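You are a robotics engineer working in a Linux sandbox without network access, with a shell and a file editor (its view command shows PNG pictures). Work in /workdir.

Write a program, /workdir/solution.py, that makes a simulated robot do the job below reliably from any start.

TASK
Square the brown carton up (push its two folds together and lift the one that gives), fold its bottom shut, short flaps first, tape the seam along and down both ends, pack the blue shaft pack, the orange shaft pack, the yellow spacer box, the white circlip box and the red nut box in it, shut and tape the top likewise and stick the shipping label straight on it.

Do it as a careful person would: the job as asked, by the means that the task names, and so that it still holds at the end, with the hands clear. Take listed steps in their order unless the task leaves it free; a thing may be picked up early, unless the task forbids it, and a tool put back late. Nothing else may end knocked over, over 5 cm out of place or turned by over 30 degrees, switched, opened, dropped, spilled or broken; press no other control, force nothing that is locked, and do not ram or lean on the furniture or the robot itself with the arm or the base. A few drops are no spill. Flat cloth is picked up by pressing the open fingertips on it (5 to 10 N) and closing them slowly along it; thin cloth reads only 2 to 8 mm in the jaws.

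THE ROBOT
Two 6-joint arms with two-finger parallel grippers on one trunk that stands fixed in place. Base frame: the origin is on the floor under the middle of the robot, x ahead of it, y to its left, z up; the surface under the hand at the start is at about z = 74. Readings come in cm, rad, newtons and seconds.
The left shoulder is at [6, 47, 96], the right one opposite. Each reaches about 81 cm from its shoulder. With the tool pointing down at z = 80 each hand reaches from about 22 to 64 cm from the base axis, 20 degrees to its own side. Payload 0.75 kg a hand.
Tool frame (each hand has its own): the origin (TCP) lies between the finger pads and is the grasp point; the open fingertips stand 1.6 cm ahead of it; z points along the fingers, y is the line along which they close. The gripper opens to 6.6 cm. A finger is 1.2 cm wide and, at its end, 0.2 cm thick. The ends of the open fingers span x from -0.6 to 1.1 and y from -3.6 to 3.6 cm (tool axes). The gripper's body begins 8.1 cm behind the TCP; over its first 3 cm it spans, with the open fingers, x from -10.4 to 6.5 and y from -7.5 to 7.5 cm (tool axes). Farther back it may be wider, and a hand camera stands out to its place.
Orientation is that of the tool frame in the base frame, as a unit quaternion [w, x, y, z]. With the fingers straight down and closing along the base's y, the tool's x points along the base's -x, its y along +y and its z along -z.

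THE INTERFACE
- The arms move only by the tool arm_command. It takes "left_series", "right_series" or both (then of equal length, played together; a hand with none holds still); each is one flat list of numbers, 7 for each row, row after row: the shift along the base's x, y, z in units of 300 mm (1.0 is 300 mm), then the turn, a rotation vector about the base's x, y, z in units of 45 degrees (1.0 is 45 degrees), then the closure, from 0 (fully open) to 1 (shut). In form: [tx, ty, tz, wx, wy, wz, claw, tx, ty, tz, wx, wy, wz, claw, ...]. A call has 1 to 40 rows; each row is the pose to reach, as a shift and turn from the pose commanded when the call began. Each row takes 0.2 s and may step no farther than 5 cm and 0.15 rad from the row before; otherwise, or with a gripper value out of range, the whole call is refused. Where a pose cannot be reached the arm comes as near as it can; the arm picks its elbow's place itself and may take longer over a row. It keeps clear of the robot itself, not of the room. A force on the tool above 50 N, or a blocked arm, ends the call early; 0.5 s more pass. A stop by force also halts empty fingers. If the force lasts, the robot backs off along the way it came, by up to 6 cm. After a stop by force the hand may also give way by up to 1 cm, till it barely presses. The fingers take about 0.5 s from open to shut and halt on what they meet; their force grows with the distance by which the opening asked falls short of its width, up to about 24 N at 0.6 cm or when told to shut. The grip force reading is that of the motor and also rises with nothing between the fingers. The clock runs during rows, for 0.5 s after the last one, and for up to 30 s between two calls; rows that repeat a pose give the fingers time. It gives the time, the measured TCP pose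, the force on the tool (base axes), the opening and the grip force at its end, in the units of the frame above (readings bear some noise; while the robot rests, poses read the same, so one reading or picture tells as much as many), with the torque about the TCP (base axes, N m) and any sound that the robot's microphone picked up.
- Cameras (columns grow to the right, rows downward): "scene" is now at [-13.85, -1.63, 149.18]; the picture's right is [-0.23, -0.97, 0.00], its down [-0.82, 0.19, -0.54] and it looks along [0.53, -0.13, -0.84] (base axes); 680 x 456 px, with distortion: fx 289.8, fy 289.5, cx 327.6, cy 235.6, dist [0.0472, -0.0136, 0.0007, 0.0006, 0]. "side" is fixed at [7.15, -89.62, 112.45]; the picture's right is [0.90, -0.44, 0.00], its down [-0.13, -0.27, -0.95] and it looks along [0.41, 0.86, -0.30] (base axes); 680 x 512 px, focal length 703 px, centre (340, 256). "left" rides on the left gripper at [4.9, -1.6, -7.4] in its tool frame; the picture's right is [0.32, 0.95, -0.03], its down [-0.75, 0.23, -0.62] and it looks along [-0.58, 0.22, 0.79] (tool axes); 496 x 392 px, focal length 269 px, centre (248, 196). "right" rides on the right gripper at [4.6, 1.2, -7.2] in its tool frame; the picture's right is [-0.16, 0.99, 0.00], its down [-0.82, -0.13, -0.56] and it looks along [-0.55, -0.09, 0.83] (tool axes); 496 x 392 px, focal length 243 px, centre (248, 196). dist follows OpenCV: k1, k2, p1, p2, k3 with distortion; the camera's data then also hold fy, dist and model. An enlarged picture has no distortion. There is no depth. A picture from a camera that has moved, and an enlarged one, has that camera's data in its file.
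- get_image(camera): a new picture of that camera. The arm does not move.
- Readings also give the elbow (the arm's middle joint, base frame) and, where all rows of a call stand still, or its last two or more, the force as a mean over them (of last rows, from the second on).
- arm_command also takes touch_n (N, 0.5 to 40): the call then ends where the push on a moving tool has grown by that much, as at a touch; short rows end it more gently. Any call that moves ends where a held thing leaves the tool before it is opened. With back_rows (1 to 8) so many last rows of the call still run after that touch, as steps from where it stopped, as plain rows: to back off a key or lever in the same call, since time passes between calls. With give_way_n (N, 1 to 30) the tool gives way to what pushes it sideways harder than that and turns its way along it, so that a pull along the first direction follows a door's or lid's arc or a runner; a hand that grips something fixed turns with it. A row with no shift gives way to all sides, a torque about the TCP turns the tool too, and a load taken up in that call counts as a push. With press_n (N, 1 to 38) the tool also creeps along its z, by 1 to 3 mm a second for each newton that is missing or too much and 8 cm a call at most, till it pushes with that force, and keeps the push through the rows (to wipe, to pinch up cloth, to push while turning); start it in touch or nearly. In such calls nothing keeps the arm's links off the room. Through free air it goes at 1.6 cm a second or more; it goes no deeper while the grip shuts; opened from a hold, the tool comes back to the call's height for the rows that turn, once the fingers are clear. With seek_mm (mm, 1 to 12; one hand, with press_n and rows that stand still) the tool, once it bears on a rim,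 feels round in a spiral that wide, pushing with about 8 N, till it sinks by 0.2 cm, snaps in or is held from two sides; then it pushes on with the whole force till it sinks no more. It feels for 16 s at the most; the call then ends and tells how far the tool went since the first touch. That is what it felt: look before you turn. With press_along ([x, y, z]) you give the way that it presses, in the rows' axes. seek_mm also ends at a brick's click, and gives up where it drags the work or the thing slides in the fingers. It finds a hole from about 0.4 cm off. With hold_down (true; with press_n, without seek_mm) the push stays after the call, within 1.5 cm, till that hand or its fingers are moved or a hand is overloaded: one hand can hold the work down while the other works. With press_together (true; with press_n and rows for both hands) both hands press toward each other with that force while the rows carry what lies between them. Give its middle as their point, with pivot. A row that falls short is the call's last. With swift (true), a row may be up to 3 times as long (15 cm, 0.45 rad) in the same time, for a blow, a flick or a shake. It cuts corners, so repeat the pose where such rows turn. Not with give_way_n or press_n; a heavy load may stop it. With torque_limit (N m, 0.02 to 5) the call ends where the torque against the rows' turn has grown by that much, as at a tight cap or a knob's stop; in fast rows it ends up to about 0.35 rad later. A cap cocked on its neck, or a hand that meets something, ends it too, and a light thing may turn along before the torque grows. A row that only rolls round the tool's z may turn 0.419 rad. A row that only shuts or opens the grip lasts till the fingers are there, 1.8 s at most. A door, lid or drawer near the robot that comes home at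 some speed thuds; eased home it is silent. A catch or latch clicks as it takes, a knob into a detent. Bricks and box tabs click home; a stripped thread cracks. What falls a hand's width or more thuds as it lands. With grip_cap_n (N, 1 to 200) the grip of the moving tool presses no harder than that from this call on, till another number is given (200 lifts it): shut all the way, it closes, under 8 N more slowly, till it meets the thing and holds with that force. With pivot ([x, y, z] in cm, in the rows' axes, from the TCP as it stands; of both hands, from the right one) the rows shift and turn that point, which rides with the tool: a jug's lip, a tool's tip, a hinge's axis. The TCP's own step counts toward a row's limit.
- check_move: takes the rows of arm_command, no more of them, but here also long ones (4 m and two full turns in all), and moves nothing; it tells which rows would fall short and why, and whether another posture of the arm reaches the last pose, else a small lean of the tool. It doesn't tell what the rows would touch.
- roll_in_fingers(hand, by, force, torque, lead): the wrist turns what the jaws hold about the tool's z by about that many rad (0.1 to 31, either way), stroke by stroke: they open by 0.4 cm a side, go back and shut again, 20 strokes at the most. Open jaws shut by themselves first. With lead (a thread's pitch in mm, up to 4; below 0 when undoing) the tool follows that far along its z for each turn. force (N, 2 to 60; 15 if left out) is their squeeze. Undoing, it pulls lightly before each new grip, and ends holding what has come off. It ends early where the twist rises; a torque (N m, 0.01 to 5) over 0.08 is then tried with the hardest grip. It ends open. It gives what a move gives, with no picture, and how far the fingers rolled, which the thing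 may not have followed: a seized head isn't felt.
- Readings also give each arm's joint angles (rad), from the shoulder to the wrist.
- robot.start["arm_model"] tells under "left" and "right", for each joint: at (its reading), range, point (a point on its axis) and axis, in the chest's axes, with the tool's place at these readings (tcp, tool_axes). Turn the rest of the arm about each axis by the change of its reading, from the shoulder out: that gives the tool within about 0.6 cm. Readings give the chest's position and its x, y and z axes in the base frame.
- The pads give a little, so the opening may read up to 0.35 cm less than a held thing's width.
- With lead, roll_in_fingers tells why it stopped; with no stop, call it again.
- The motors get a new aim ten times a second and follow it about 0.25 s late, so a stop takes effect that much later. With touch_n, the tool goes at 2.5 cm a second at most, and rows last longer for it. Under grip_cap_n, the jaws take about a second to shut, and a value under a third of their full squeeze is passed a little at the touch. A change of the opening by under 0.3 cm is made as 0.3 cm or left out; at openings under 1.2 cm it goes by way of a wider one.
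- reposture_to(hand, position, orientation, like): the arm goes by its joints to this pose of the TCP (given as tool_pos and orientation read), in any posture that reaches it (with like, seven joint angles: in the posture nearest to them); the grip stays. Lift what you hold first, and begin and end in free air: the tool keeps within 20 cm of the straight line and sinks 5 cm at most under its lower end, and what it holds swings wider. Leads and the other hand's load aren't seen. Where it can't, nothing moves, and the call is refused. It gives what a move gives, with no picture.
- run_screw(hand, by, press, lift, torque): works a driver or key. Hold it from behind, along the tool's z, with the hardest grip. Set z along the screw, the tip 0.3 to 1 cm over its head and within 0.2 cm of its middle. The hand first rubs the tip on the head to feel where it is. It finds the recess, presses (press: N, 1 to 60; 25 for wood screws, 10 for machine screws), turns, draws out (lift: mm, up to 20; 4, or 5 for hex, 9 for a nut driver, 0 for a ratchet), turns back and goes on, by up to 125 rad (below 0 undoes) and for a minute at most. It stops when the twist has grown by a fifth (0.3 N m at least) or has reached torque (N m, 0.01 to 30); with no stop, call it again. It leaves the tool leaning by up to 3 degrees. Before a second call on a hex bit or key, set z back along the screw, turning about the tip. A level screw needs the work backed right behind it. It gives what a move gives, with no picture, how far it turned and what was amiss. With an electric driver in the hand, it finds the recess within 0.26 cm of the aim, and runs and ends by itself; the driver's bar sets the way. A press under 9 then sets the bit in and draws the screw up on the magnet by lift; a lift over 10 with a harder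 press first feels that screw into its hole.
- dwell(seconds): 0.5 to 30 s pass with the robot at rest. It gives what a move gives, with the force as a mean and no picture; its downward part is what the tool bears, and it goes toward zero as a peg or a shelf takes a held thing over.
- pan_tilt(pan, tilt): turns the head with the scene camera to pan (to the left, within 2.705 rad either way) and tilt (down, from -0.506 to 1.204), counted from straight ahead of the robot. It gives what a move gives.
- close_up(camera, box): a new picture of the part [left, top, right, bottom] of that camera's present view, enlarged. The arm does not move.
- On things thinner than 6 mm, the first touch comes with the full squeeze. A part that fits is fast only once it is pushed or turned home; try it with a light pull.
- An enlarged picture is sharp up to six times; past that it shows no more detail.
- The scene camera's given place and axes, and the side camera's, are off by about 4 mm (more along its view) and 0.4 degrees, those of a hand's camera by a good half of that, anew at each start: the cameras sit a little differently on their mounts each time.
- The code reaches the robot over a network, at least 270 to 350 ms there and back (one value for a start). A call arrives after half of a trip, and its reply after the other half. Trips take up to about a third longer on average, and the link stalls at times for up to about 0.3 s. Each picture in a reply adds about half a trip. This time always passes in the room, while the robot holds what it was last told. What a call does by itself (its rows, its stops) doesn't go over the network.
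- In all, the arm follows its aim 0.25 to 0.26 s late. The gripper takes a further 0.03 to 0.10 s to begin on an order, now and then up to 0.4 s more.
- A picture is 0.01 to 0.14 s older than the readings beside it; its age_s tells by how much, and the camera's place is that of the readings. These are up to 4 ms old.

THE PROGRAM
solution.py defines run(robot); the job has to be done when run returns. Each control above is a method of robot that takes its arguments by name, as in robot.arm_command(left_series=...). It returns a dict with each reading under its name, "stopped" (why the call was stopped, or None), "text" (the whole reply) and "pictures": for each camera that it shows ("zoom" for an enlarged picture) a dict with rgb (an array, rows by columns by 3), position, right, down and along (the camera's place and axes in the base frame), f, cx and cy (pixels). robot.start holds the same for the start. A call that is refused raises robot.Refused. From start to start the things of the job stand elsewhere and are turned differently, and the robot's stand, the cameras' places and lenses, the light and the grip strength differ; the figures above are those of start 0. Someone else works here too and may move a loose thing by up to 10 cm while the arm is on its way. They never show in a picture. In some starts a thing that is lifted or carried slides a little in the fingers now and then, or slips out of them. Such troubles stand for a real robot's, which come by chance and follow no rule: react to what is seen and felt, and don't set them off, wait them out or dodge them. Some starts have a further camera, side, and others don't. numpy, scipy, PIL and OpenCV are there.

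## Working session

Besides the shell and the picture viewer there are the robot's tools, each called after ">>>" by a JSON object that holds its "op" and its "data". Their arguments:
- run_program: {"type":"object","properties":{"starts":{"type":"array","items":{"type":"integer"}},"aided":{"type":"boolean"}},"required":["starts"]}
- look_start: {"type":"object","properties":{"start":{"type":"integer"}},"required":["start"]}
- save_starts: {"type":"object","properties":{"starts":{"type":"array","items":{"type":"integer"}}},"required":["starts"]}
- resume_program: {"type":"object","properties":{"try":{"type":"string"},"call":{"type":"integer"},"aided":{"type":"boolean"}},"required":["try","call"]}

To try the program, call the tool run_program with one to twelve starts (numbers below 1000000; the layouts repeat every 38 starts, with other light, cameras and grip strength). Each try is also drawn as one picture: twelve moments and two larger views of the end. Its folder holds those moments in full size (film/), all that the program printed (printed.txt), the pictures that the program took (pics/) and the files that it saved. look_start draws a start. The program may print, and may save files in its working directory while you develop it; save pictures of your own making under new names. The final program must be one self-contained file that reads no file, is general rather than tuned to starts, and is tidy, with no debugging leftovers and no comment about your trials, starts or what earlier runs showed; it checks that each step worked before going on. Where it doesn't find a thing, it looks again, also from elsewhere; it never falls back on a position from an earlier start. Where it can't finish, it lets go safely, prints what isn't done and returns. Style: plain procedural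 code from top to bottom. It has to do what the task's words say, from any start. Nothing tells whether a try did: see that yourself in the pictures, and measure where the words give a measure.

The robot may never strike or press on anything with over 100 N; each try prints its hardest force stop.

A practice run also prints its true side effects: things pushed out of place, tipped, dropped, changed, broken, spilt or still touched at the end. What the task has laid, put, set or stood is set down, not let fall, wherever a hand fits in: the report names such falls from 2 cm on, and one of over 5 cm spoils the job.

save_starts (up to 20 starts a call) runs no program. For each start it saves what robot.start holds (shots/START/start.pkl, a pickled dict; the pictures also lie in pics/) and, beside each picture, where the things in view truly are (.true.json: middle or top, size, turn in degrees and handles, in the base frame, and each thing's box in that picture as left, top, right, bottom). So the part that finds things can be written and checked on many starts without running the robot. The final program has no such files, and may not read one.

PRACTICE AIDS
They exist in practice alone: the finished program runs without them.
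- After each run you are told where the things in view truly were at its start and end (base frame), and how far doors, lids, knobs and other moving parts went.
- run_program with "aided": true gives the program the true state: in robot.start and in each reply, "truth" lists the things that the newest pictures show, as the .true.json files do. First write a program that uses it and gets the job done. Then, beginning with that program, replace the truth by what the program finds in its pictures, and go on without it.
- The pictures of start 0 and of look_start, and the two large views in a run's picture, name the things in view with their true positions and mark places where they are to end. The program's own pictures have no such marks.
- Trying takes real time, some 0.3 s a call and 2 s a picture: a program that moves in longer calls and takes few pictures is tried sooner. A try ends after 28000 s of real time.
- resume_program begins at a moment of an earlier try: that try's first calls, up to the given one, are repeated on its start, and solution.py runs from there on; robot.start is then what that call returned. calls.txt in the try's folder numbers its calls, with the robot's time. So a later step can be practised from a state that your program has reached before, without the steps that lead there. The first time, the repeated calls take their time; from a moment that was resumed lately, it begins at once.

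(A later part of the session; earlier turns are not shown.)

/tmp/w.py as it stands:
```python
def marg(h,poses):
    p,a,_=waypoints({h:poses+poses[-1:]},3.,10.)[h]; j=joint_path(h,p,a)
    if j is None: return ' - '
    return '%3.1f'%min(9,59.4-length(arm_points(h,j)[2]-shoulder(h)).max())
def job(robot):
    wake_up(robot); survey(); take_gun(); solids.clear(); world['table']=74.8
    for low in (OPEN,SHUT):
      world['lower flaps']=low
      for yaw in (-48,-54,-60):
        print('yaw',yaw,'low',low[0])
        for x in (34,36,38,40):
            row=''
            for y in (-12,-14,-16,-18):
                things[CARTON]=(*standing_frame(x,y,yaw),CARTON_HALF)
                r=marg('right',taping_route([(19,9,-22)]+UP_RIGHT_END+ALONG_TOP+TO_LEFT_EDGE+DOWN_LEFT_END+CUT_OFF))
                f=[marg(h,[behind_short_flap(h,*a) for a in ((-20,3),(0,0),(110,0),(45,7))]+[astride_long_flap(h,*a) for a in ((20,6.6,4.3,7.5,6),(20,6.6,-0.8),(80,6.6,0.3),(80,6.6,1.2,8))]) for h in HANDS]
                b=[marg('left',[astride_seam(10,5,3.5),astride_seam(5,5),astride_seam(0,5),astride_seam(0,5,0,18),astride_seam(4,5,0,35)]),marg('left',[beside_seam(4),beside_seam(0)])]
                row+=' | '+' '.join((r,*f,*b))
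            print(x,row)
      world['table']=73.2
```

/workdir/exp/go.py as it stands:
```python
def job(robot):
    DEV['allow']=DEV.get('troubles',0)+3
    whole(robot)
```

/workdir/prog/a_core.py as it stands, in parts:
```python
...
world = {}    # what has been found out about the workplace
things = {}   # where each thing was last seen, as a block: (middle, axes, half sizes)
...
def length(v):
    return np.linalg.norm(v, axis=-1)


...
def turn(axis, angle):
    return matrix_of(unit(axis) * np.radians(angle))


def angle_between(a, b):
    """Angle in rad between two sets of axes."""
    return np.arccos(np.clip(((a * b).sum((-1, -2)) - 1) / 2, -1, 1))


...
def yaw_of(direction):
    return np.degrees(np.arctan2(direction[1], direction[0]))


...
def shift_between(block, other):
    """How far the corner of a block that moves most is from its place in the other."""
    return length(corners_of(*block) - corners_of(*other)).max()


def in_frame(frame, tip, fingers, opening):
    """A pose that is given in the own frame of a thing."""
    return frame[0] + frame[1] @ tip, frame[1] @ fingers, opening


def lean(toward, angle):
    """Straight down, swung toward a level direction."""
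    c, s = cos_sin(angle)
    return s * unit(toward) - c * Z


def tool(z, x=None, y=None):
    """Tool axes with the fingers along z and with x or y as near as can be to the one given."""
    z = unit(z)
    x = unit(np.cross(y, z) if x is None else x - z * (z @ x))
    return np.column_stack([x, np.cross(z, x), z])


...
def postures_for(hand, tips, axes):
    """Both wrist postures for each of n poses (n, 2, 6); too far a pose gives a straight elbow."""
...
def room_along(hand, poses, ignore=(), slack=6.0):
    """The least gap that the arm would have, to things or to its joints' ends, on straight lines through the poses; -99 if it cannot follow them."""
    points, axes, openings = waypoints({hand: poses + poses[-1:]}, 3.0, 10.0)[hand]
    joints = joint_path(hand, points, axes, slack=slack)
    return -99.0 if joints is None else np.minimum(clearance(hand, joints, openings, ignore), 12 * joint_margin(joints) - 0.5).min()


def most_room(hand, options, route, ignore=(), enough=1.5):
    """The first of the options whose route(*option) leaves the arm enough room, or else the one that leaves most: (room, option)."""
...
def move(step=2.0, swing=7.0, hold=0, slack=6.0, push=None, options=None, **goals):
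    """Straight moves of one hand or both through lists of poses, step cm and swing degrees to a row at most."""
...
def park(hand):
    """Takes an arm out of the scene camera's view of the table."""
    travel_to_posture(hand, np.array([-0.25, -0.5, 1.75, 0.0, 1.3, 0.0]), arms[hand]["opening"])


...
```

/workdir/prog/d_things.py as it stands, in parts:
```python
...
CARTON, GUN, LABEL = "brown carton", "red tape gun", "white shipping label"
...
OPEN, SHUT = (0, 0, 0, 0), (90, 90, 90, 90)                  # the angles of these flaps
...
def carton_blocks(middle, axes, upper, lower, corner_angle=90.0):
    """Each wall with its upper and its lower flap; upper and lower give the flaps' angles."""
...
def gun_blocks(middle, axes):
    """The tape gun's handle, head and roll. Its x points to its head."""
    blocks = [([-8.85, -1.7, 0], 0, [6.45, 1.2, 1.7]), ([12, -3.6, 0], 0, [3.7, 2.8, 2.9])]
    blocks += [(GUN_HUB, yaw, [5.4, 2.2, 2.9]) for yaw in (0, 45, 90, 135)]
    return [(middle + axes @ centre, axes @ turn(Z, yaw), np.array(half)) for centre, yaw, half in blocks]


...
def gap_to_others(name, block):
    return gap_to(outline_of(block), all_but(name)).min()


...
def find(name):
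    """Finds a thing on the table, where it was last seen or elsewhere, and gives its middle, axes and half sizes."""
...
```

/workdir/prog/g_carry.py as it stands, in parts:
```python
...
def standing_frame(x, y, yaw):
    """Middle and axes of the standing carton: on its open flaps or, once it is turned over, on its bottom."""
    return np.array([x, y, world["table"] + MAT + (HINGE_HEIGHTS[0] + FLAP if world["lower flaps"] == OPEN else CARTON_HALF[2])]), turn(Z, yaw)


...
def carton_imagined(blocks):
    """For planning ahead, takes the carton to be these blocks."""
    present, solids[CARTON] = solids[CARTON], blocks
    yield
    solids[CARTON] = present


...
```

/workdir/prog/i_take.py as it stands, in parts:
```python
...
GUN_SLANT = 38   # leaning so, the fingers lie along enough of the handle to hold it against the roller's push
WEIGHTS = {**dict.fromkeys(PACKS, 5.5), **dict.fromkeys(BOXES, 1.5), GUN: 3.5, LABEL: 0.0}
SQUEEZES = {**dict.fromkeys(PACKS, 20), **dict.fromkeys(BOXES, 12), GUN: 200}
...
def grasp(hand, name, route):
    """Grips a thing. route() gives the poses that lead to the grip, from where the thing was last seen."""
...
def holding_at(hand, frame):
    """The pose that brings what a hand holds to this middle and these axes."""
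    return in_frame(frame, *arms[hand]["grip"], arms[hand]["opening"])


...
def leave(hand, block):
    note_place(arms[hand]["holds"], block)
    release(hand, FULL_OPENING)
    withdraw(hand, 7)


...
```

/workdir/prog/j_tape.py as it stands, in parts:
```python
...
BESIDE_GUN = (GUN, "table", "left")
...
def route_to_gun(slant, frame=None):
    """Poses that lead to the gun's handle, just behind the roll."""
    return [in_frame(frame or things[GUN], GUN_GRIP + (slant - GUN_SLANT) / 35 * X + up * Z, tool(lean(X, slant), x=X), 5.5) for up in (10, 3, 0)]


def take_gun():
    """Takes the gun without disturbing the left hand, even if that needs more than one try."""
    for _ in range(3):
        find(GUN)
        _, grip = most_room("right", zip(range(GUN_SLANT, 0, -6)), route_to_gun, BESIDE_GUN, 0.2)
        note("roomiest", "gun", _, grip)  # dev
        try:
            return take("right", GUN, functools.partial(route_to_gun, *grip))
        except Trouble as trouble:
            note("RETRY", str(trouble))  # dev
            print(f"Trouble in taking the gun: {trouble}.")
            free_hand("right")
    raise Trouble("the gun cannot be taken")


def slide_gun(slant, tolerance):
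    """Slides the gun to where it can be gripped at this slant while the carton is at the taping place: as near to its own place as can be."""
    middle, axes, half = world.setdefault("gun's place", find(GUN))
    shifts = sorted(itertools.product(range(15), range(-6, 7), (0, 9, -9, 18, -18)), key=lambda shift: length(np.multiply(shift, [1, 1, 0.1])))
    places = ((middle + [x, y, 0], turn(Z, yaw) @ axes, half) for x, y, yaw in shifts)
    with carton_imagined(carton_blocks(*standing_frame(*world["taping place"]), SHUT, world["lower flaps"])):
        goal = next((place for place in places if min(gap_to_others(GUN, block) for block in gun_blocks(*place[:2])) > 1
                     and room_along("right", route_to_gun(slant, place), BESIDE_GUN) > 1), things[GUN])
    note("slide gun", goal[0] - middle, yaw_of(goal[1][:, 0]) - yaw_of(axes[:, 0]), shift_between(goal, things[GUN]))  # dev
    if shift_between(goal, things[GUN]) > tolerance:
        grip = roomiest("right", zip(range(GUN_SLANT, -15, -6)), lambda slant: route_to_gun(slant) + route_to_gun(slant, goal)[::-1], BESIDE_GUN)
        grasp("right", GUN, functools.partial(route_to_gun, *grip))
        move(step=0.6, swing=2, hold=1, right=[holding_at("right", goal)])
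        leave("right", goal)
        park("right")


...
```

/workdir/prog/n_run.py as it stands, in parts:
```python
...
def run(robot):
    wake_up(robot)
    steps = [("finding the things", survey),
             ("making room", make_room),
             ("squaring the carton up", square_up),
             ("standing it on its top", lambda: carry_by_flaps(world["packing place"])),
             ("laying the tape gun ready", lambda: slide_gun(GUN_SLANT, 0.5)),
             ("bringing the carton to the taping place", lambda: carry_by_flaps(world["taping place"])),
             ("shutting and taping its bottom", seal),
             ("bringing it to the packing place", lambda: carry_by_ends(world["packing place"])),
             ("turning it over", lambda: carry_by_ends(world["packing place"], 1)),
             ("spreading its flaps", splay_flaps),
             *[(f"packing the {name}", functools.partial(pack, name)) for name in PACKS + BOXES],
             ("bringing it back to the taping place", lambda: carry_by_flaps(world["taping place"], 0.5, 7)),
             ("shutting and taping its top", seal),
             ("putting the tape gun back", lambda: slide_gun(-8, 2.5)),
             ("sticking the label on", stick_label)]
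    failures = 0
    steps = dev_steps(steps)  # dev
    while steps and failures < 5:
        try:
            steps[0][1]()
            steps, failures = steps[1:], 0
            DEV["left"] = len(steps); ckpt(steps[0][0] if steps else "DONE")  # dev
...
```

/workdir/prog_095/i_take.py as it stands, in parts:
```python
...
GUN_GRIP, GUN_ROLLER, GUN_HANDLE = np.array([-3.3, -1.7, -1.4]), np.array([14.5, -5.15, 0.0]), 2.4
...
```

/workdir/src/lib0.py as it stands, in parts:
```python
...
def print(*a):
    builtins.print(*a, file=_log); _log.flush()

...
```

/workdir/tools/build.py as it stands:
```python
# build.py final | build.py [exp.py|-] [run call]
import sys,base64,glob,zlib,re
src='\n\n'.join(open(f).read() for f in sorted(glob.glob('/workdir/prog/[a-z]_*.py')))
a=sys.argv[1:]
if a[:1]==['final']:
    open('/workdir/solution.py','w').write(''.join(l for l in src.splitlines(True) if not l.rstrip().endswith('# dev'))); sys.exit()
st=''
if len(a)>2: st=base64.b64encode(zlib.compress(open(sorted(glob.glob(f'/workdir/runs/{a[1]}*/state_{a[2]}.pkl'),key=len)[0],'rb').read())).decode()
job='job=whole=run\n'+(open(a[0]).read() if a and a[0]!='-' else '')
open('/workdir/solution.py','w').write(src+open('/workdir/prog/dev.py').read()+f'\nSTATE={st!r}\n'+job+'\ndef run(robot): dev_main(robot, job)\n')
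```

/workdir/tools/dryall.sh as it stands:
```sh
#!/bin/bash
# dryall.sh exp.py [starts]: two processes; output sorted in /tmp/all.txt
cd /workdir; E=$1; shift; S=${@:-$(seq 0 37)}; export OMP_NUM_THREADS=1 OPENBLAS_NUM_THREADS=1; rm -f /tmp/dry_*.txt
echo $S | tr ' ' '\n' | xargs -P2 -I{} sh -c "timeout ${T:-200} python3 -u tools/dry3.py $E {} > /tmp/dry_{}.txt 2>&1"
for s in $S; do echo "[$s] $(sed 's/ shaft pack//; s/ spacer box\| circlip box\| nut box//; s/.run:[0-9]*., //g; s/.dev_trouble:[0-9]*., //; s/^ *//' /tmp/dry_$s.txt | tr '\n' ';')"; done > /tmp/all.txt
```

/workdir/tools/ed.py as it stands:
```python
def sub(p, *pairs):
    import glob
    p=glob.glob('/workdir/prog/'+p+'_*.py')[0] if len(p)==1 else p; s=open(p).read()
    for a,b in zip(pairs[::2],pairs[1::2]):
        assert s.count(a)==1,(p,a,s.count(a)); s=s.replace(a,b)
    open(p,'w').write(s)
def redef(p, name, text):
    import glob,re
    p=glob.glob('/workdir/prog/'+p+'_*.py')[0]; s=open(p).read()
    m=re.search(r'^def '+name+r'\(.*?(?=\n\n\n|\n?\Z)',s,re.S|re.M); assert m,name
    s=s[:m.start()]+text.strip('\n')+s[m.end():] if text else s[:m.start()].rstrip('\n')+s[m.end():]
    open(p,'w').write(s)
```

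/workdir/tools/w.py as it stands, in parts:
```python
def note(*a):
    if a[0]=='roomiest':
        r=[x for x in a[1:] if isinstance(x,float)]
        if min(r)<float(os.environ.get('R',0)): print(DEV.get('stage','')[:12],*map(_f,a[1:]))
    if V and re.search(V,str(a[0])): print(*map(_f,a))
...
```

```bash
cd /workdir && cat tools/w.py && cat tools/dry3.py | head -80 && cat prog/d_things.py
```

```text
def note(*a):
    if a[0]=='roomiest':
        r=[x for x in a[1:] if isinstance(x,float)]
        if min(r)<float(os.environ.get('R',0)): print(DEV.get('stage','')[:12],*map(_f,a[1:]))
    if V and re.search(V,str(a[0])): print(*map(_f,a))
def dev_steps(steps):
    for h in HANDS: arms[h]['strength']=float(os.environ.get('S',126))
    return [s for s in steps if not (os.environ.get('NP') and 'packing the' in s[0])]
def dev_trouble(t): raise t
job=run
# dry3.py exp.py starts... : ideal robot, vision replaced by expectation
import sys; A=sys.argv[1:]
exec(open('/workdir/tools/env.py').read())
sys.path.insert(0,'/workdir/tools'); from lay import truth
V=os.environ.get('V')
def note(*a):
    if V and re.search(V,str(a[0])): print('  ',*map(_f,a))
def show(*a): pass
def angles(*a): pass
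def ckpt(n=''): DEV['stage']=n
class Rb:
    Refused=KeyError
    def rd(s): return dict(link['readings'],text='',stopped=None,clock=Rb.t,pictures=dict(Rb.start['pictures'],zoom=Rb.start['pictures']['scene']))
    def arm_command(s,**kw):
        for h in HANDS:
            if h+'_series' in kw:
                r=np.array(kw[h+'_series']).reshape(-1,7); r=np.vstack([np.zeros(7),r]); R=matrix_of(r[:,3:6]*np.pi/4)
                assert len(r)<=41 and length(np.diff(r[:,:3],axis=0)).max()*30<=5 and angle_between(R[1:],R[:-1]).max()<=0.15,'step'
        Rb.t+=0.2*len(r)+0.7
        return s.rd()
    def __getattr__(s,n): return lambda **kw:s.rd()
def dev_moved(h,row,stop,o): link['readings'][h+'_joint angles']=list(np.insert(row[6:12],2,0)); link['readings'][h+'_width']=max(row[21],0.25)
def survey():
    T=truth(Rb.s); world['table']=T['yellow spacer box']['foot_top_z'][0] if 'yellow spacer box' in T else 74; world['table felt']=True
    solids["back of the table"] = [([102, 0, 90], np.eye(3), [25, 100, 25])]; look('scene')
    for n in HALF_SIZES:
        t=T.get(n.replace('white ship','ship'))
        if not t: continue
        c=np.array(t['centre'])+(8*heading(t['yaw']) if n==CARTON else 0); yaw=t['yaw']+90*(n==LABEL)
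        if n!=GUN and heading(yaw)@(X if n==LABEL else -Y)<0: yaw+=180
        note_place(n,as_block(n,[*c[:2],yaw,t['size'][0]/7.44 if n in BOXES else 1,0]))
    note_place(GUN,as_block(GUN,[*json.load(open('/workdir/tools/guns.json'))[str(Rb.s)],1,0])); m=json.load(open('/workdir/tools/mats.json'))[str(Rb.s)]; note_table(np.array([*m[:2],world['table']]),turn(Z,m[2]))
    try: feel_table()
    except Trouble as e:
        if 'not felt' not in str(e): raise
        move(left=[shifted('left',10*Z)]); park('left')
def find(n): return things[n]
def fit_carton(blocks,guesses,spread,least=0):
    if len(guesses)==7 and guesses[0][3]>95: guesses=guesses[1:]
    solids[CARTON]=blocks(guesses[0]); return guesses[0]
if os.path.exists('/workdir/tools/fakes.py'): exec(open('/workdir/tools/fakes.py').read())
exec(open(A[0]).read())
for s in (range(38) if A[1]=='all' else map(int,A[1:])):
    Rb.s=s; Rb.t=0; Rb.start=pickle.load(open(f'/workdir/shots/{s}/start.pkl','rb')); DEV['n']=0; DEV.pop('left',0); t0=time.time()
    try: job(Rb()); print(s,'ok',round(Rb.t),DEV['n'],round(time.time()-t0,1))
    except Trouble as e: snap(); print(s,'TROUBLE',e,[f'{f.name}:{f.lineno}' for f in traceback.extract_tb(e.__traceback__)][1:])
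# ------------------------------------------------------------------ finding the things

PACKS = ("blue shaft pack", "orange shaft pack")
BOXES = ("yellow spacer box", "white circlip box", "red nut box")
CARTON, GUN, LABEL = "brown carton", "red tape gun", "white shipping label"
HALF_SIZES = {**dict.fromkeys(PACKS, (12.3, 1.5, 1.4)), **dict.fromkeys(BOXES, (3.72, 2.5, 1.87)),
              CARTON: (21.5, 13.1, 0.77), GUN: (15.35, 6.25, 2.9), LABEL: (5.7, 3.8, 0.01)}
FEEDER_HEIGHT = 7.5
WORK_AREA = (np.array([49.0, -14.0, 78.0]), np.eye(3), np.array([30.0, 72.0, 9.0]))
HALF_LENGTH, HALF_WIDTH, BOARD, FLAP = 13.5, 8.0, 0.4, 8.0   # the carton's inside, its board and its flaps
HINGE_HEIGHTS = (5.1, 4.7, 5.1, 4.7)                         # above the walls' middle: near, right, far and left flap
OPEN, SHUT = (0, 0, 0, 0), (90, 90, 90, 90)                  # the angles of these flaps
SPREAD, HALF_OPEN = (-15, -15, -15, -15), (34, 86, 34, 86)
MAT = 0.2
GUN_HUB = np.array([3.55, 1.0, 0.0])


def carton_blocks(middle, axes, upper, lower, corner_angle=90.0):
    """Each wall with its upper and its lower flap; upper and lower give the flaps' angles."""
    slant, blocks = heading(corner_angle), []
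    for k, (along, hinge) in enumerate(zip((X, slant, -X, -slant), HINGE_HEIGHTS)):
        half, out = (HALF_LENGTH, HALF_WIDTH)[k % 2], np.array([along[1], -along[0], 0])
        centre = (-HALF_WIDTH * slant, HALF_LENGTH * X, HALF_WIDTH * slant, -HALF_LENGTH * X)[k] + BOARD / 2 * out
        blocks.append((centre, [along, out, Z], [half, BOARD / 2, hinge]))
        for up, angle in ((Z, upper[k]), (-Z, lower[k])):
            c, s = cos_sin(angle)
            blocks.append((centre + hinge * up + (FLAP / 2 - 0.1) * (c * up - s * out), [along, c * out + s * up, c * up - s * out],
                           [half - 0.3, BOARD / 2, FLAP / 2 + 0.1]))
    return [(middle + axes @ centre, axes @ np.transpose(rows), np.array(half)) for centre, rows, half in blocks]


def as_parts(blocks):
    return [corners_of(*block) for block in blocks]


def gun_blocks(middle, axes):
    """The tape gun's handle, head and roll. Its x points to its head."""
    blocks = [([-8.85, -1.7, 0], 0, [6.45, 1.2, 1.7]), ([12, -3.6, 0], 0, [3.7, 2.8, 2.9])]
    blocks += [(GUN_HUB, yaw, [5.4, 2.2, 2.9]) for yaw in (0, 45, 90, 135)]
    return [(middle + axes @ centre, axes @ turn(Z, yaw), np.array(half)) for centre, yaw, half in blocks]


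def gun_parts(middle, axes):
    """The tape gun's red parts: its handle and the hub of its roll."""
    rim = np.array([heading(angle) for angle in range(0, 360, 20)])
    handle = [[x, -1.7 + i * y, j * z] for x in (-15.3, -2.4) for y, z in ((1.05, 1.3), (0.6, 1.75)) for i in (-1, 1) for j in (-1, 1)]
    return [middle + np.array(part) @ axes.T for part in (handle, GUN_HUB + 2.45 * Z + 3.75 * rim)]


def as_block(name, numbers):
    """Middle, axes and half sizes of a thing on the table, from its x, y, yaw, scale and extra height."""
    x, y, yaw, scale, lift = numbers
    half = scale * np.array(HALF_SIZES[name])
    return np.array([x, y, world["table"] + lift + (FEEDER_HEIGHT if name == LABEL else half[2])]), turn(Z, yaw), half


def looks_of(name, block):
    """The shapes that a thing's colour may take. Of a white box, any side may be as dark as the table."""
    middle, axes, _ = block
    corners = corners_of(*block)
    if name == CARTON:
        return [as_parts(carton_blocks(middle, axes @ turn(X, 90), OPEN, OPEN, 2.0))]
    if name == GUN:
        return [gun_parts(middle, axes)]
    if name == "white circlip box":
        return [[corners[[1, 3, 5, 7] + feet]] for feet in ([0, 2, 4, 6], [], [0, 2], [0, 4])]
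    return [[corners]]


def sightings(name, view):
    """Fits of a thing to each patch of its colour in the work area: (merit, agreement, share seen, numbers)."""
    hidden = hidden_part(view, as_parts(solids.get(CARTON, []) if name != CARTON else []))
    spread = np.array([3, 3, 30, 0.03 if name in BOXES else 1e-4, 1e-4 if world["table felt"] else 1.0])
    anchor = np.vstack(looks_of(name, as_block(name, [0, 0, 0, 1, 0]))[0][:1 if name == GUN else None]).mean(0)
    others = [block for other in PACKS + BOXES + (LABEL,) if other != name for block in solids.get(other, [])]
    for mask in colour_masks(view, name.split()[0]):
        edges = edge_pixels(mask, hidden)
        for contour in cv2.findContours(mask, cv2.RETR_EXTERNAL, cv2.CHAIN_APPROX_SIMPLE)[0]:
            if cv2.contourArea(contour) < 100:
                continue
            spot = point_at(view, np.array(cv2.minAreaRect(contour)[0]), anchor[2])
            area = cv2.contourArea(cv2.convexHull(contour)) / pixels_per_cm(view, spot) ** 2
            if not 5 < area < 12 * np.prod(HALF_SIZES[name][:2]) or gap_to(spot, [WORK_AREA]) > 0 or gap_to(spot, others) < 0.5:
                continue
            guesses = [[*(spot - turn(Z, yaw) @ anchor)[:2], yaw, 1, 0] for yaw in range(-180, 180, 12)]
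            if name in things and gap_to(spot, [things[name]]) < 1:
                guesses.append([*things[name][0][:2], yaw_of(things[name][1][:, 0]), 1, 0])
            for k in range(len(looks_of(name, as_block(name, guesses[0])))):
                numbers, agreement, seen = fit_outline(view, edges, hidden, lambda n: looks_of(name, as_block(name, n))[k], guesses, spread)
                yield agreement ** 2 * seen * area ** 0.15, agreement, seen, numbers


def note_place(name, block):
    things[name] = middle, axes, _ = block
    solids[name] = gun_blocks(middle, axes) if name == GUN else [block]
    if name == LABEL:
        solids[name].append((middle + axes @ [3, 0, -FEEDER_HEIGHT / 2], axes, np.array([5.5, 5.9, FEEDER_HEIGHT / 2])))


def outline_of(block):
    middle, axes, half = block
    return middle + np.array([[x, y, 0] for x in np.linspace(-1, 1, 2 + int(half[0])) for y in (-1, 0, 1)]) * half @ axes.T


def gap_to_others(name, block):
    return gap_to(outline_of(block), all_but(name)).min()


def spotted(name, view, least_seen):
    """Looks for a thing in one view and, if enough of its outline shows, notes where it is."""
    fits = [fit for fit in sightings(name, view) if fit[1] > 0.7 and fit[2] > least_seen]
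    dev_view("spot_" + name.split()[0] + name.split()[-1], view)  # dev
    if not fits:
        note("not spotted", name, view["camera"])  # dev
        return False
    numbers = max(fits, key=lambda fit: fit[0])[3]
    if name != GUN and heading(numbers[2]) @ (X if name == LABEL else -Y) < 0:
        numbers[2] += 180
    note_place(name, as_block(name, numbers))
    dev_spotted(name, view, max(fits, key=lambda fit: fit[0])[1:])  # dev
    return True


def confirmed(name, view):
    """Whether a view shows a thing about where it is thought to be. If so, its place is corrected."""
    middle, axes, half = things[name]

    def block(numbers):
        return middle + axes @ numbers[:3], axes @ turn(Z, numbers[3]), half

    hidden = hidden_part(view, as_parts(solids[CARTON]) if name != CARTON else ())
    end_on = name in PACKS and view["camera"] in HANDS   # such a view tells little about the place along the pack
    guesses, spread = [[way, 0, 0, 0] for way in ((0,) if end_on else (0, 3, -3, 6, -6, 9, -9))], [0.06 if end_on else 0.7, 0.7, 0.03, 4]
    numbers, agreement, seen = max((best_fit(view, name.split()[0], hidden, lambda n: looks_of(name, block(n))[k], guesses, spread)
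                                    for k in range(len(looks_of(name, things[name])))), key=lambda fit: fit[1])
    dev_view("conf_" + name.split()[0] + name.split()[-1], view, parts=looks_of(name, block(numbers))[0])  # dev
    if agreement < 0.7 or seen < 0.3 or length(numbers[:2]) > 1.8 or abs(numbers[3]) > 10:
        note("not confirmed", name, view["camera"], numbers, agreement, seen)  # dev
        return False
    note_place(name, block(numbers * [1, 1, 0, 1]))
    dev_spotted(name, view, (agreement, seen))  # dev
    return True


def look_around(pan=-0.15):
    """Turns the head to the work area and gives views of its left, middle and right part."""
    ask("pan_tilt", pan=pan, tilt=0.85)
    look("scene")
    middle, axes, half = WORK_AREA
    return [look_closely(corners_of(middle + y * Y, axes, [half[0] - 4, half[1] - 42, 0]), 0) for y in (0, 40, -40)]


def searched_out(name, views):
    """Looks closely at the likeliest patches in wide views until one of them is the thing."""
    fits = sorted((fit for view in views for fit in sightings(name, view)), key=lambda fit: -fit[0])
    tried = []
    for block in (as_block(name, fit[3]) for fit in fits):
        if len(tried) < 4 and all(length(block[0] - place) > 6 for place in tried):
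            tried.append(block[0])
            if spotted(name, look_closely(corners_of(*block), 5), 0.6):
                return True
    return False


def peek(hand, target):
    """Brings a hand's camera above a point and gives its view, or None where the arm cannot get there."""
    away = unit((target - shoulder(hand)) * FLAT)
    for back, height, angle in itertools.product((4, 10, 16), (20, 27), (-15, 0, 15)):
        pose = (target - back * away + height * Z, tool(lean(away, angle), x=-away), FULL_OPENING)
        if room_along(hand, [pose]) > 3:
            travel(hand, [pose])
            return look(hand)
    return None


def find(name):
    """Finds a thing on the table, where it was last seen or elsewhere, and gives its middle, axes and half sizes."""
    if name in things:
        view = look_closely(corners_of(*things[name]), 5)
        if spotted(name, view, 0.6) or confirmed(name, view):
            return things[name]
    free_hands = [hand for hand in HANDS if not arms[hand]["holds"]]
    spots = [things[name][0]] if name in things else []
    for pan in (-0.15, 0.1):
        for spot in spots:
            hand = min(free_hands, key=lambda hand: length(spot - shoulder(hand)))
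            view = peek(hand, spot)
            if view and spotted(name, view, 0.5):
                return things[name]
        for hand in free_hands:
            park(hand)
        if searched_out(name, look_around(pan)):
            return things[name]
        spots = [np.array([x, y, world["table"]]) for y in (35, 8, -18, -45) for x in (32, 60)]
    raise Trouble(f"the {name} is not to be found")
```

```bash
cd /workdir && cat > /tmp/e.py <<'EOF'
exec(open('/workdir/tools/ed.py').read())
redef('j','slide_gun','''
def slide_gun(slants):
    """Slides the gun to the place nearest its own where it can be gripped at one of these slants while the carton is at the taping place."""
    def handy(place, enough):
        return (min(gap_to_others(GUN, block) for block in gun_blocks(*place[:2])) > enough
                and most_room("right", zip(slants), lambda slant: route_to_gun(slant, place), BESIDE_GUN, enough)[0] >= enough)

    middle, axes, half = world.setdefault("gun's place", find(GUN))
    shifts = sorted((length([x, y, yaw / 10]), x, y, yaw) for x in range(-6, 15) for y in range(-6, 7) for yaw in (0, 9, -9, 18, -18))
    for size, x, y, yaw in shifts:
        goal = middle + [x, y, 0], turn(Z, yaw) @ axes, half
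        with carton_imagined(carton_blocks(*standing_frame(*world["taping place"]), SHUT, world["lower flaps"])):
            if not handy(goal, min(0.3 + size, 1)):
                continue
        note("slide gun", x, y, yaw, shift_between(goal, things[GUN]))  # dev
        if shift_between(goal, things[GUN]) < 0.5:
            return
        room, grip = most_room("right", zip(GUN_SLANTS), lambda slant: route_to_gun(slant) + route_to_gun(slant, goal)[::-1], BESIDE_GUN)
        note("roomiest", "slide", room, grip)  # dev
        if room > 0:
            grasp("right", GUN, functools.partial(route_to_gun, *grip))
            move(step=0.6, swing=2, hold=1, right=[holding_at("right", goal)])
            leave("right", goal)
            return park("right")


def put_gun_back():
    (middle, axes, _), own = find(GUN), world["gun's place"]
    if length(middle - own[0]) > 3.5 or np.degrees(angle_between(axes, own[1])) > 22:
        slide_gun(GUN_SLANTS)
''')
sub('j','zip(range(GUN_SLANT, 0, -6))','zip(GUN_SLANTS[:-2])')
sub('i','WEIGHTS = {','GUN_SLANTS = range(GUN_SLANT, -15, -6)\nWEIGHTS = {')
sub('n','lambda: slide_gun(GUN_SLANT, 0.5)','lambda: slide_gun([GUN_SLANT])','lambda: slide_gun(-8, 2.5)','put_gun_back')
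EOF
python3 /tmp/e.py && time NP=1 T=120 V='slide' tools/dryall.sh tools/w.py; cut -c1-230 /tmp/all.txt | grep -v '^\[[0-9]*\] slide gun 0 0 0 0.00;[0-9]* ok'
```

```text
[0] slide gun 0 0 0 0.00;turning it o left -0.00 (0 17);0 ok 859 301 7.5;
[2] standing it  left -0.27 (49 4);slide gun 0 0 0 0.00;2 ok 838 289 7.1;
[5] slide gun 0 0 0 0.00;turning it o left -0.26 (0 17);5 ok 898 307 7.6;
[6] slide gun 3 0 -18 7.64;6 ok 860 299 7.3;
[9] slide gun -2 -2 9 5.43;9 ok 829 287 6.2;
[10] squaring the 0.89 (36 40) -1.50 25 -99.00 0;squaring the 2.16 (20 20) -0.74 25 1.23 0;squaring the 1.96 (30 40) 1.89 25 -99.00 0;squaring the 1.75 (36 40) -0.35 25 -99.00 0;slide gun 0 0 0 0.00;10 ok 893 317 7.4;
[11] slide gun 5 0 18 9.18;slide gun 0 0 0 9.18;11 ok 925 324 8.2;
[14] squaring the 3.58 (20 0) -0.31 25 2.00 6;squaring the 4.03 (20 0) -0.22 25 1.58 2;squaring the 4.76 (20 0) -0.18 25 1.84 2;slide gun 0 0 0 0.00;14 ok 850 293 6.8;
[17] slide gun 0 0 -9 2.60;17 ok 932 319 7.3;
[18] slide gun 0 0 9 2.60;18 ok 823 281 6.6;
[19] squaring the -99.00 (20 0) 2.78 33 -99.00 0;squaring the 2.14 (30 40) 2.49 33 -1.28 0;slide gun 0 0 0 0.00;turning it o left -0.05 (0 17);19 ok 937 325 7.3;
[20] slide gun 0 0 9 2.60;laying the t slide -99.00 (38);slide gun -1 0 9 3.21;laying the t slide -99.00 (38);slide gun 0 -1 9 3.58;laying the t slide -99.00 (38);slide gun 0 1 -9 3.56;laying the t slide -99.00 (38);slide gun 0 1 
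[24] squaring the 1.56 (25 40) -1.70 25 -99.00 0;slide gun 2 0 0 2.00;24 ok 991 347 7.6;
[28] slide gun -2 -2 18 7.98;28 ok 828 286 7.1;
[30] slide gun 0 0 18 5.19;30 ok 831 286 6.4;
[31] slide gun 1 0 -9 3.60;turning it o left -0.11 (0 17);31 ok 882 310 7.0;
[32] squaring the 5.39 (20 0) -0.32 25 1.97 4;slide gun -3 -5 18 10.99;slide gun 0 0 0 10.99;32 ok 949 332 7.6;
[33] slide gun -3 -3 18 9.41;slide gun 0 -2 0 8.24;33 ok 916 325 7.8;
[34] slide gun 0 0 9 2.60;turning it o left -0.07 (0 17);34 ok 893 305 7.0;
[35] slide gun 0 0 -9 2.60;35 ok 861 296 7.0;
[36] slide gun 0 0 0 0.00;turning it o left -0.11 (0 17);36 ok 875 301 7.9;
[37] squaring the 0.41 (36 40) 0.79 25 -99.00 0;squaring the 1.63 (30 20) 1.62 29 -0.23 2;squaring the 1.69 (20 20) 1.95 33 -0.03 4;squaring the 1.23 (36 40) 0.50 25 -99.00 0;squaring the 1.64 (25 0) 5.82 33 -0.12 8;standing it  r
real	2m28.401s
user	4m47.560s
sys	0m4.387s
```

```bash
cd /workdir && grep '^\[\(20\|37\)\]' /tmp/all.txt | rev | cut -c1-300 | rev; cat > /tmp/x.py <<'EOF'
exec(open('/workdir/tools/w.py').read())
def slide_gun(slants):
    m,a,h=things[GUN]; print(m,yaw_of(a[:,0]))
    for s in GUN_SLANTS:
        r=route_to_gun(s); o=postures_for('right',np.array([p[0] for p in r]),np.array([p[1] for p in r]))
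        with carton_imagined(carton_blocks(*standing_frame(*world["taping place"]), SHUT, world["lower flaps"])):
            rr=room_along('right',r,BESIDE_GUN)
        print(s,room_along('right',r,BESIDE_GUN),rr,o[0,0],o[2,0])
    raise SystemExit
EOF
NP=1 python3 tools/dry3.py /tmp/x.py 20
```

```text
[ 49.32 -43.47  76.6 ] 2.6481227213941394
38 -99.0 -99.0 [0.04 0.07 2.4  0.44 0.01 2.7 ] [0.04 0.43 2.42 3.13 0.37 0.01]
32 -99.0 -99.0 [0.04 0.07 2.33 0.02 0.18 3.12] [0.04 0.4  2.36 3.12 0.18 0.01]
26 -99.0 -99.0 [0.04 0.09 2.25 0.01 0.35 3.13] [0.04 0.39 2.3  1.75 0.   1.39]
20 -99.0 -99.0 [0.04 0.12 2.17 0.   0.5  3.13] [0.04 0.4  2.22 0.01 0.17 3.13]
14 -99.0 -99.0 [0.04 0.15 2.09 0.   0.66 3.14] [0.04 0.41 2.15 0.   0.34 3.13]
8 -99.0 -99.0 [0.04 0.2  2.   0.   0.8  3.14] [0.04 0.44 2.06 0.   0.5  3.14]
2 -99.0 -99.0 [0.04 0.25 1.91 0.   0.94 3.14] [0.04 0.48 1.98 0.   0.65 3.14]
-4 -99.0 -99.0 [ 0.04  0.31  1.82 -0.    1.08  3.14] [ 0.04  0.52  1.89 -0.    0.8   3.14]
-10 -99.0 -99.0 [ 0.04  0.37  1.73 -0.    1.21  3.14] [ 0.04  0.57  1.79 -0.    0.95  3.14]bash: rev: command not found
bash: rev: command not found
```

```bash
cd /workdir && grep -n -A12 'def route_to_gun\|def take_gun' prog_095/j_tape.py | head -50; grep '^\[37\]' /tmp/all.txt | tail -c 300
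```

```text
30:def route_to_gun(slant, swivel):
31-    return [in_frame(things[GUN], GUN_GRIP + up * Z, turn(Z, swivel) @ tool(lean(X, slant), x=X), 5.5) for up in (10, 3, 0)]
32-
33-
34-def gun_grip_choice():
35-    return most_room("right", itertools.product((38, 33, 27, 21, 15), (0, 8, -8)), route_to_gun, (GUN, "table", "left"))
36-
37-
38-def beside_seam(up):
39-    """The pose in which one pad of the left hand holds the carton down at its far edge, out of the gun's way."""
40-    fingers = tool(lean(heading(-35), 58), x=-Z) @ turn(Z, -40)
41-    return on_carton([-4, 6.8, CARTON_HALF[2] + 0.3 + up] + FULL_OPENING / 2 * fingers[:, 1], fingers, FULL_OPENING)
42-
[37] squaring the 0.41 (36 40) 0.79 25 -99.00 0;squaring the 1.63 (30 20) 1.62 29 -0.23 2;squaring the 1.69 (20 20) 1.95 33 -0.03 4;squaring the 1.23 (36 40) 0.50 25 -99.00 0;squaring the 1.64 (25 0) 5.82 33 -0.12 8;standing it  right -0.36 (49 10);slide gun 0 0 0 0.00;37 ok 910 320 7.8;
```

```bash
cd /workdir && cat > /tmp/e.py <<'EOF'
exec(open('/workdir/tools/ed.py').read())
redef('j','route_to_gun','''
def route_to_gun(slant, swivel=0, frame=None):
    """Poses that lead to the gun's handle, just behind the roll."""
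    fingers = turn(Z, swivel) @ tool(lean(X, slant), x=X)
    return [in_frame(frame or things[GUN], GUN_GRIP + (slant - GUN_SLANT) / 35 * X + up * Z, fingers, 5.5) for up in (10, 3, 0)]
''')
sub('j','zip(GUN_SLANTS[:-2])','itertools.product(GUN_SLANTS[:-2], GUN_SWIVELS)',
 'route_to_gun(slant, place)','route_to_gun(slant, 0, place)',
 '''most_room("right", zip(GUN_SLANTS), lambda slant: route_to_gun(slant) + route_to_gun(slant, goal)[::-1], BESIDE_GUN)''',
 '''most_room("right", itertools.product(GUN_SLANTS, GUN_SWIVELS),
                               lambda *grip: route_to_gun(*grip) + route_to_gun(*grip, goal)[::-1], BESIDE_GUN)''')
sub('i','GUN_SLANTS = range(GUN_SLANT, -15, -6)','GUN_SLANTS, GUN_SWIVELS = range(GUN_SLANT, -15, -6), (0, 7, -7)')
EOF
python3 /tmp/e.py && time NP=1 T=120 V='slide' R=1 tools/dryall.sh tools/w.py 20 17 6 32 33 11; tr ';' '\n' < /tmp/all.txt | grep 'slide\|gun\|ok\|TROU' | cut -c1-150 | tr '\n' ';'; cat prog/l_pack.py
```

```text
[20] slide gun 0 0 9 2.60;20 ok 876 301 6.0;[17] slide gun 0 0 -9 2.60;17 ok 932 319 6.6;slide gun 3 0 -18 7.64;6 ok 860 299 6.6;slide gun -3 -5 18 10.99;slide gun 0 0 0 10.99;32 ok 949 332 6.8;slide gun -3 -3 18 9.41;slide gun 0 -2 0 8.24;putting the  slide 0.87 (-10 -7);33 ok 913 325 7.2;slide gun 5 0 18 9.18;slide gun 0 0 0 9.18;11 ok 925 324 7.5;# ------------------------------------------------------------------ packing

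FLOOR = BOARD / 2 - HINGE_HEIGHTS[1]
# Where things go in the carton, as u, w and the height that they rest on: the packs side by side, the boxes in a row on them.
PACK_SLOTS = [(0, across, FLOOR) for across in (2.5, -2.5)]
BOX_SLOTS = [(way, 0, FLOOR + 2.8) for way in (8.8, -8.2, 0.3)]
BOX_CORNER = np.array([28.0, 32.0])   # boxes that are in the way go as near to here as they can
# Ways to take a pack or box, the easiest first: from which end, and how far the hand leans along it and across it.
MOVING_GRIPS = sorted(itertools.product((0, 180), range(-32, 57, 8), (0, 7, -7, 13, -13, 20, -20, 26, -26)),
                      key=lambda grip: abs(grip[1]) + 3 * abs(grip[2]))
LIFTING_GRIPS = [grip for grip in MOVING_GRIPS if grip[1] <= 32 and abs(grip[2]) <= 13]
DRAWING_GRIPS = sorted(itertools.product((0, 180), range(-12, 49, 12), (0, 9, -9, 18, -18, 25, -25, 31, -31)),
                       key=lambda grip: abs(grip[1] - 13) + 3 * abs(grip[2]))


def splay_flaps():
    """Bends the upper flaps outward to give a hand room between them."""
    see_standing()
    bend_flaps_outward(X, -Y)
    for hand in HANDS:
        park(hand)
    see_standing(SPREAD, OPEN)
    if max(world["upper flaps"][::2]) > -4:
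        raise Trouble("the flaps do not stay apart")


@functools.cache
def leaning_fingers(end, slant, sideways):
    return turn(Z, end) @ turn(X, sideways) @ tool(lean(X, slant), x=-X)


def around(block, end, slant, sideways, back=0.0, offset=0.0, play=1.8):
    """A pose with a finger on each side of a pack or box. The hand leans by slant along it and by sideways across it."""
    half = block[2]
    opening = min(2 * half[1] + play, FULL_OPENING)
    fingers = leaning_fingers(end, slant, sideways)
    lowest = 0.55 + (opening / 2 - 0.6) * abs(cos_sin(sideways)[1]) + 0.6 * abs(cos_sin(slant)[1])
    depth = 0.4 + min(half[2] - lowest, 0.8)
    return in_frame(block, [offset, 0, 0.4] - (depth / fingers[2, 2] + back) * fingers[:, 2], fingers, opening)


def route_around(block, grip, offset=0.0):
    return [around(block, *grip, back, offset, play) for back, play in ((10, 1.8), (3.5, 1.8), (0, 1.8), (0, 0.8))]


def likely_grips(hand, name, block, grips, offset, weight):
    """Those of the grips that a hand has the reach, the strength and the room for."""
    fingers = block[1] @ np.array([leaning_fingers(*grip) for grip in grips])
    tips = block[0] + offset * block[1][:, 0] + 0.4 * Z - fingers[:, :, 2] / fingers[:, 2:, 2] / 2
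    joints = postures_for(hand, tips, fingers)
    fit = (joint_margin(joints).max(1) > 0.08) & (strength_to_spare(hand, tips, fingers, weight) > 0.3)
    if fit.any():
        fit[fit] = clearance(hand, joints[fit, 0], 2 * block[2][1] + 1, (name, "table", *HANDS)) > 0
    return list(itertools.compress(grips, fit))


def room_to_grip(hand, name, block, grip):
    """How much room a hand has to take a pack or box that lies like this block."""
    return room_along(hand, route_around(block, grip) + [around((block[0] + 5 * Z, *block[1:]), *grip)], (name, "table", *HANDS))


def route_into(hand, name, slot, slant, pitch, carried_at, opening):
    """Poses that lower a thing, whose middle is at carried_at in the tool's axes, into a slot. The hand leans to the carton's middle."""
    inward, half = SIDE[hand] * X, things[name][2]
    fingers = turn(X, 4.6 * slot[1]) @ tool(lean(inward, slant), x=-inward)
    return [on_carton(slot + (half[2] + 0.3 + 0.1 * abs(slot[1]) + up) * Z - fingers @ carried_at, fingers, opening)
            for up in (15 - slot[2] + half[0] * abs(cos_sin(pitch)[1]), 2, 0)]


def packing_plan(name, block, slots, reserve=0.0):
    """The best hand, grip, slot and slant in the carton for a thing that lies like this block, or None."""
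    @functools.cache
    def room_at_table(hand, grip):
        return room_to_grip(hand, name, block, grip)

    @functools.cache
    def room_in_carton(hand, slot, slant, pitch):
        return room_along(hand, route_into(hand, name, slot, slant, pitch, -0.8 * Z, 2 * block[2][1] + 1), ("table", *HANDS))

    def awkwardness(hand, grip, slot, slant):
        roll = 4.6 * slot[1] * SIDE[hand] - grip[2]
        return abs(grip[1]) + 3 * abs(grip[2]) + abs(roll) + 5 * abs(slant - grip[1]) + 40 * slots.index(slot) * (name in BOXES)

    plans = sorted(((hand, grip, slot, grip[1] + pitch) for hand in HANDS
                    for grip in likely_grips(hand, name, block, LIFTING_GRIPS, 0, WEIGHTS[name] + 0.4 * reserve)
                    for slot in slots for pitch in (0, 4, -8, 8, -16)), key=lambda plan: awkwardness(*plan))
    for least, least_inside in ((1.0, 0.3), (0.2 + 0.7 * reserve, 0.35 * reserve - 0.1), (0.2 + 0.7 * reserve, 1.45 * reserve - 1.2)):
        for hand, grip, slot, slant in plans:
            if room_at_table(hand, grip) > least and room_in_carton(hand, slot, slant, slant - grip[1]) > least_inside:
                return hand, grip, slot, slant
    return None


def drawn(block, offset, swing, pull, lift=0.0):
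    """Where a pack that is held at an offset from its middle lies, when it is swung round its other end, pulled and lifted."""
    (middle, axes, half), end = block, np.sign(offset)
    turned = axes @ turn(Z, swing) @ turn(Y, -end * np.degrees(lift / (2 * half[0])))
    return middle + end * ((half[0] + pull) * turned[:, 0] - half[0] * axes[:, 0]), turned, half


def stages_of(name, draws):
    """How a pack lies before and after each stroke (swing, pull) of the draws (hand, offset, strokes)."""
    stages = [things[name]]
    for _, offset, strokes in draws:
        for stroke in strokes:
            stages.append(drawn(stages[-1], offset, *stroke))
    return stages


def drawing_route(name, draw, grip):
    """Poses that take a pack near one end, draw it over the table and leave it."""
    offset, stages = draw[1], stages_of(name, [draw])
    return (route_around(stages[0], grip, offset) + [around(drawn(block, offset, 0, 0, 1.3), *grip, 0, offset, 0.8) for block in stages]
            + [around(stages[-1], *grip, back, offset, 0.8) for back in (0, 0.3, 6)])


def trips(before, after, offset):
    """Whether the end of a pack that lies on the table would be pushed against the mat's edge."""
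    gaps = [gap_to(middle - np.sign(offset) * half[0] * axes[:, 0], [world["mat"]]) for middle, axes, half in (before, after)]
    return gaps[0] > -2 and gaps[1] < min(gaps[0], 2)


def drawing_plan(name, slots):
    """Searches for draws that bring a pack to where it can be lifted. Gives them and the grip for the first, or None."""
    first_gap, first_grips, queue, seen = gap_to_others(name, things[name]) - 0.4, {}, [], set()

    def offer(effort, block, grips, draws):
        way_to_go = min(length((block[0] - shoulder(hand)) * FLAT) for hand in HANDS)
        heapq.heappush(queue, (effort + way_to_go, draws, effort, block, grips))

    def offer_new_draws(effort, block, draws):
        for hand, share in itertools.product(HANDS, (0.88, -0.88, 0.6, -0.6) if name in PACKS else (0.6, -0.6)):
            offer(effort + 18 - 12 * abs(share), block, DRAWING_GRIPS, draws + [(hand, share * block[2][0], ())])

    @functools.cache
    def best_grip(draw):
        return most_room(draw[0], first_grips[draw], lambda *grip: drawing_route(name, draw, grip), (name, "table", *HANDS), 0.3)

    offer_new_draws(0, things[name], [])
    while queue and len(seen) < 6000:
        _, draws, effort, block, grips = heapq.heappop(queue)
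        hand, offset, strokes = draws[-1]
        state = (hand, offset, not strokes, *np.round(block[0] / 2), round(yaw_of(block[1][:, 0]) / 8))
        if state in seen or gap_to_others(name, block) < min(1.6 if draws[1:] else 0.8, first_gap):
            continue
        if draws[1:] and best_grip(draws[0])[0] < -0.4:
            continue
        seen.add(state)
        grips = likely_grips(hand, name, block, grips, offset, 0)
        if not grips:
            continue
        first_grips.setdefault(draws[0], grips)
        for swing, pull in ((8, 0), (-8, 0), (0, 3), (0, -3)):
            after = drawn(block, offset, swing, pull)
            if pull >= 0 or not trips(block, after, offset):
                offer(effort + 1 + 2 * (pull < 0), after, grips, draws[:-1] + [(hand, offset, (*strokes, (swing, pull)))])
        if strokes:
            offer_new_draws(effort + abs(grips[0][2]) / 6, block, draws)
            if packing_plan(name, block, slots, 1.0) and best_grip(draws[0])[0] > -0.4:
                note("search", len(seen), len(draws))  # dev
                return draws, best_grip(draws[0])[1]
    note("search", len(seen), "failed")  # dev
    return None


def cleared_drawing_plan(name, slots):
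    """Moves the boxes off the way that a thing is best drawn along, and gives the plan for drawing it."""
    boxes = {box: solids.pop(box) for box in BOXES if box in solids}
    plan = drawing_plan(name, slots)
    solids.update(boxes)
    for margin in (3, 9) if plan else ():
        clear_boxes([(middle, axes, half + margin) for middle, axes, half in stages_of(name, plan[0])], 1)
        if among_boxes := drawing_plan(name, slots):
            return among_boxes
    raise Trouble(f"the {name} is out of reach")


def draw_nearer(name, slots):
    """A pack is too heavy to lift at arm's length, so it is first drawn nearer by one end."""
    draws, grip = cleared_drawing_plan(name, slots)
    hand = draws[0][0]
    note("draw", name, hand, draws[0][1], "".join({8: "L", -8: "R", 3: "p", -3: "X"}[sum(s)] for s in draws[0][2]), grip)  # dev
    park(OTHER[hand])
    travel(hand, drawing_route(name, draws[0], grip))
    check_unmoved(hand, name)
    route = drawing_route(name, draws[0], grip)
    move(step=0.9, hold=1, **{hand: route[1:4]})
    set_jaws(0, [hand], SQUEEZES[name])
    show("end grip", [hand])  # dev
    move(step=0.4, hold=1, push={hand: WEIGHTS[name] / 2 * Z}, **{hand: [(*route[4][:2], 0)]})
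    move(step=0.8, swing=3, **{hand: [(*pose[:2], 0) for pose in route[5:-3]]})
    show("drawn", [hand])  # dev
    move(step=0.4, push={hand: 0 * Z}, **{hand: [(*route[-3][:2], 0)]})
    move(hold=3, **{hand: [(*route[-2][:2], 5.5)]})
    move(**{hand: [(*route[-1][:2], 5.5)]})
    note_place(name, stages_of(name, draws[:1])[-1])
    note("expected", things[name][0], yaw_of(things[name][1][:, 0]))  # dev
    if not confirmed(name, look(hand)):
        park(hand)
        find(name)


def moving_plan(name, suits):
    """The hand, grip and block with which a box gets to a free spot that suits(block), near to the left arm, or None."""
    def with_fingers(block):
        return (*block[:2], block[2] + 1.6 * Y)

    middle, _, half = things[name]
    others = [with_fingers(things[box]) for box in BOXES if box != name and box in solids]
    spots = np.array(sorted(itertools.product(range(22, 60), range(-10, 51), [middle[2]]), key=lambda spot: length(spot[:2] - BOX_CORNER)))
    spots = spots[(gap_to(spots, [world["table top"]]) < -3.2) & (gap_to(spots, all_but(name)) > 4.5)]
    for least, hand in itertools.product((0.5, -1), HANDS):
        grips = {(*grip[:2], 0): grip for grip in MOVING_GRIPS[::-1] if room_to_grip(hand, name, things[name], grip) > least}
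        for spot, yaw in itertools.product(spots if grips else (), (90, -90, 60, -120, 120, -60, 0, 180)):
            goal = (spot, turn(Z, yaw), half)
            if gap_to(outline_of(goal), others).min() > 1 and gap_to_others(name, with_fingers(goal)) > 1 and suits(goal):
                for squared in likely_grips(hand, name, goal, [grip for grip in MOVING_GRIPS if grip in grips], 0, 0):
                    if room_to_grip(hand, name, goal, squared) > 0.7:
                        return hand, grips[squared], goal
    return None


def move_aside(name, hand, grip, goal):
    note("aside", name, hand, grip, things[name][0], goal[0], yaw_of(goal[1][:, 0]))  # dev
    take(hand, name, lambda: route_around(things[name], grip))
    put_down(hand, goal)
    park(hand)


def well_placed(name, zones, margin, block):
    """Whether a box would be out of the zones, and could be taken while the carton stands open at the packing place."""
    if gap_to(outline_of(block), zones).min() < margin:
        return False
    x, y, yaw = world["packing place"]
    with carton_imagined(carton_blocks([x, y, world["table"] + CARTON_HALF[2]], turn(Z, yaw), SPREAD, SHUT)):
        return any(room_to_grip("left", name, block, grip) > 0.8 for grip in likely_grips("left", name, block, MOVING_GRIPS, 0, 0))


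def clear_boxes(zones, rounds):
    """Moves the boxes out of the zones. From the second round on, all are moved closer together to make room."""
    boxes = sorted((name for name in BOXES if name in solids), key=lambda name: length(things[name][0][:2] - BOX_CORNER))
    for k, name in enumerate(boxes * rounds):
        misplaced = [box for box in boxes if not well_placed(box, zones, 0, things[box])]
        if name in misplaced or (misplaced and k >= len(boxes)):
            plan = moving_plan(name, functools.partial(well_placed, name, zones, 0.7))
            if plan and (name in misplaced or length(plan[2][0] - things[name][0]) > 1.2):
                move_aside(name, *plan)


def make_room():
    """Moves the boxes away from where the carton is going to be handled."""
    for name in BOXES:
        find(name)
    middle, axes, half = find(CARTON)
    needed = [(middle - 24 * axes[:, 0], axes, np.array([4.0, 3.0, 9.0])), (middle - 22 * axes[:, 0], axes, np.array([3.5, 13.5, 9.0])),
              (*standing_frame(*world["packing place"]), CARTON_HALF + [2, 2, 20])]
    clear_boxes(needed, 3)
    if any(gap_to(outline_of(things[name]), needed).min() < -1 for name in BOXES):
        raise Trouble("a box is in the carton's way")


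def pack(name):
    """Puts a pack or box into one of the free slots."""
    slots = [slot for slot in (PACK_SLOTS if name in PACKS else BOX_SLOTS) if slot not in world["packed"].values()]
    see_standing()
    find(name)
    for _ in range(7):
        plan = packing_plan(name, things[name], slots)
        if plan:
            break
        if name in BOXES and (detour := moving_plan(name, lambda block: packing_plan(name, block, slots))):
            move_aside(name, *detour)
        else:
            draw_nearer(name, slots)
    if not plan:
        raise Trouble(f"no hand can bring the {name} to the carton")
    hand, grip, slot, slant = plan
    note("plan", name, plan)  # dev
    park(OTHER[hand])
    take(hand, name, lambda: route_around(things[name], grip))

    def route():
        return route_into(hand, name, slot, slant, slant - grip[1], arms[hand]["weight point"], 0)

    travel(hand, route())
    see_in_hand(hand)
    see_standing()
    above, nearly, down = route()
    move(step=1, hold=1, **{hand: [above, nearly]})
    move(step=0.4, hold=1, **{hand: [down]})
    show("down", [hand]); dev_inside(hand)  # dev
    if pose_now(hand)[0][2] > down[0][2] + 1.4 or not gripped(hand, name):
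        raise Trouble(f"the {name} does not get down into the carton")
    release(hand, min(2 * things[name][2][1] + 1.2, FULL_OPENING))
    world["packed"][name] = slot
    move(step=1.2, **{hand: [shifted(hand, above[0] - down[0])]})
    dev_inside(hand)  # dev
    park(hand)
real	0m21.963s
user	0m42.259s
sys	0m0.547s
```

```bash
cd /workdir && rm -rf prog_096 && cp -r prog prog_096 && python3 tools/build.py exp/go.py && python3 -m pyflakes solution.py 2>/dev/null | head; (T=900 V='search|draw' nohup tools/dryall.sh tools/w.py > /dev/null 2>&1 &)
```

```text
(no output)
```

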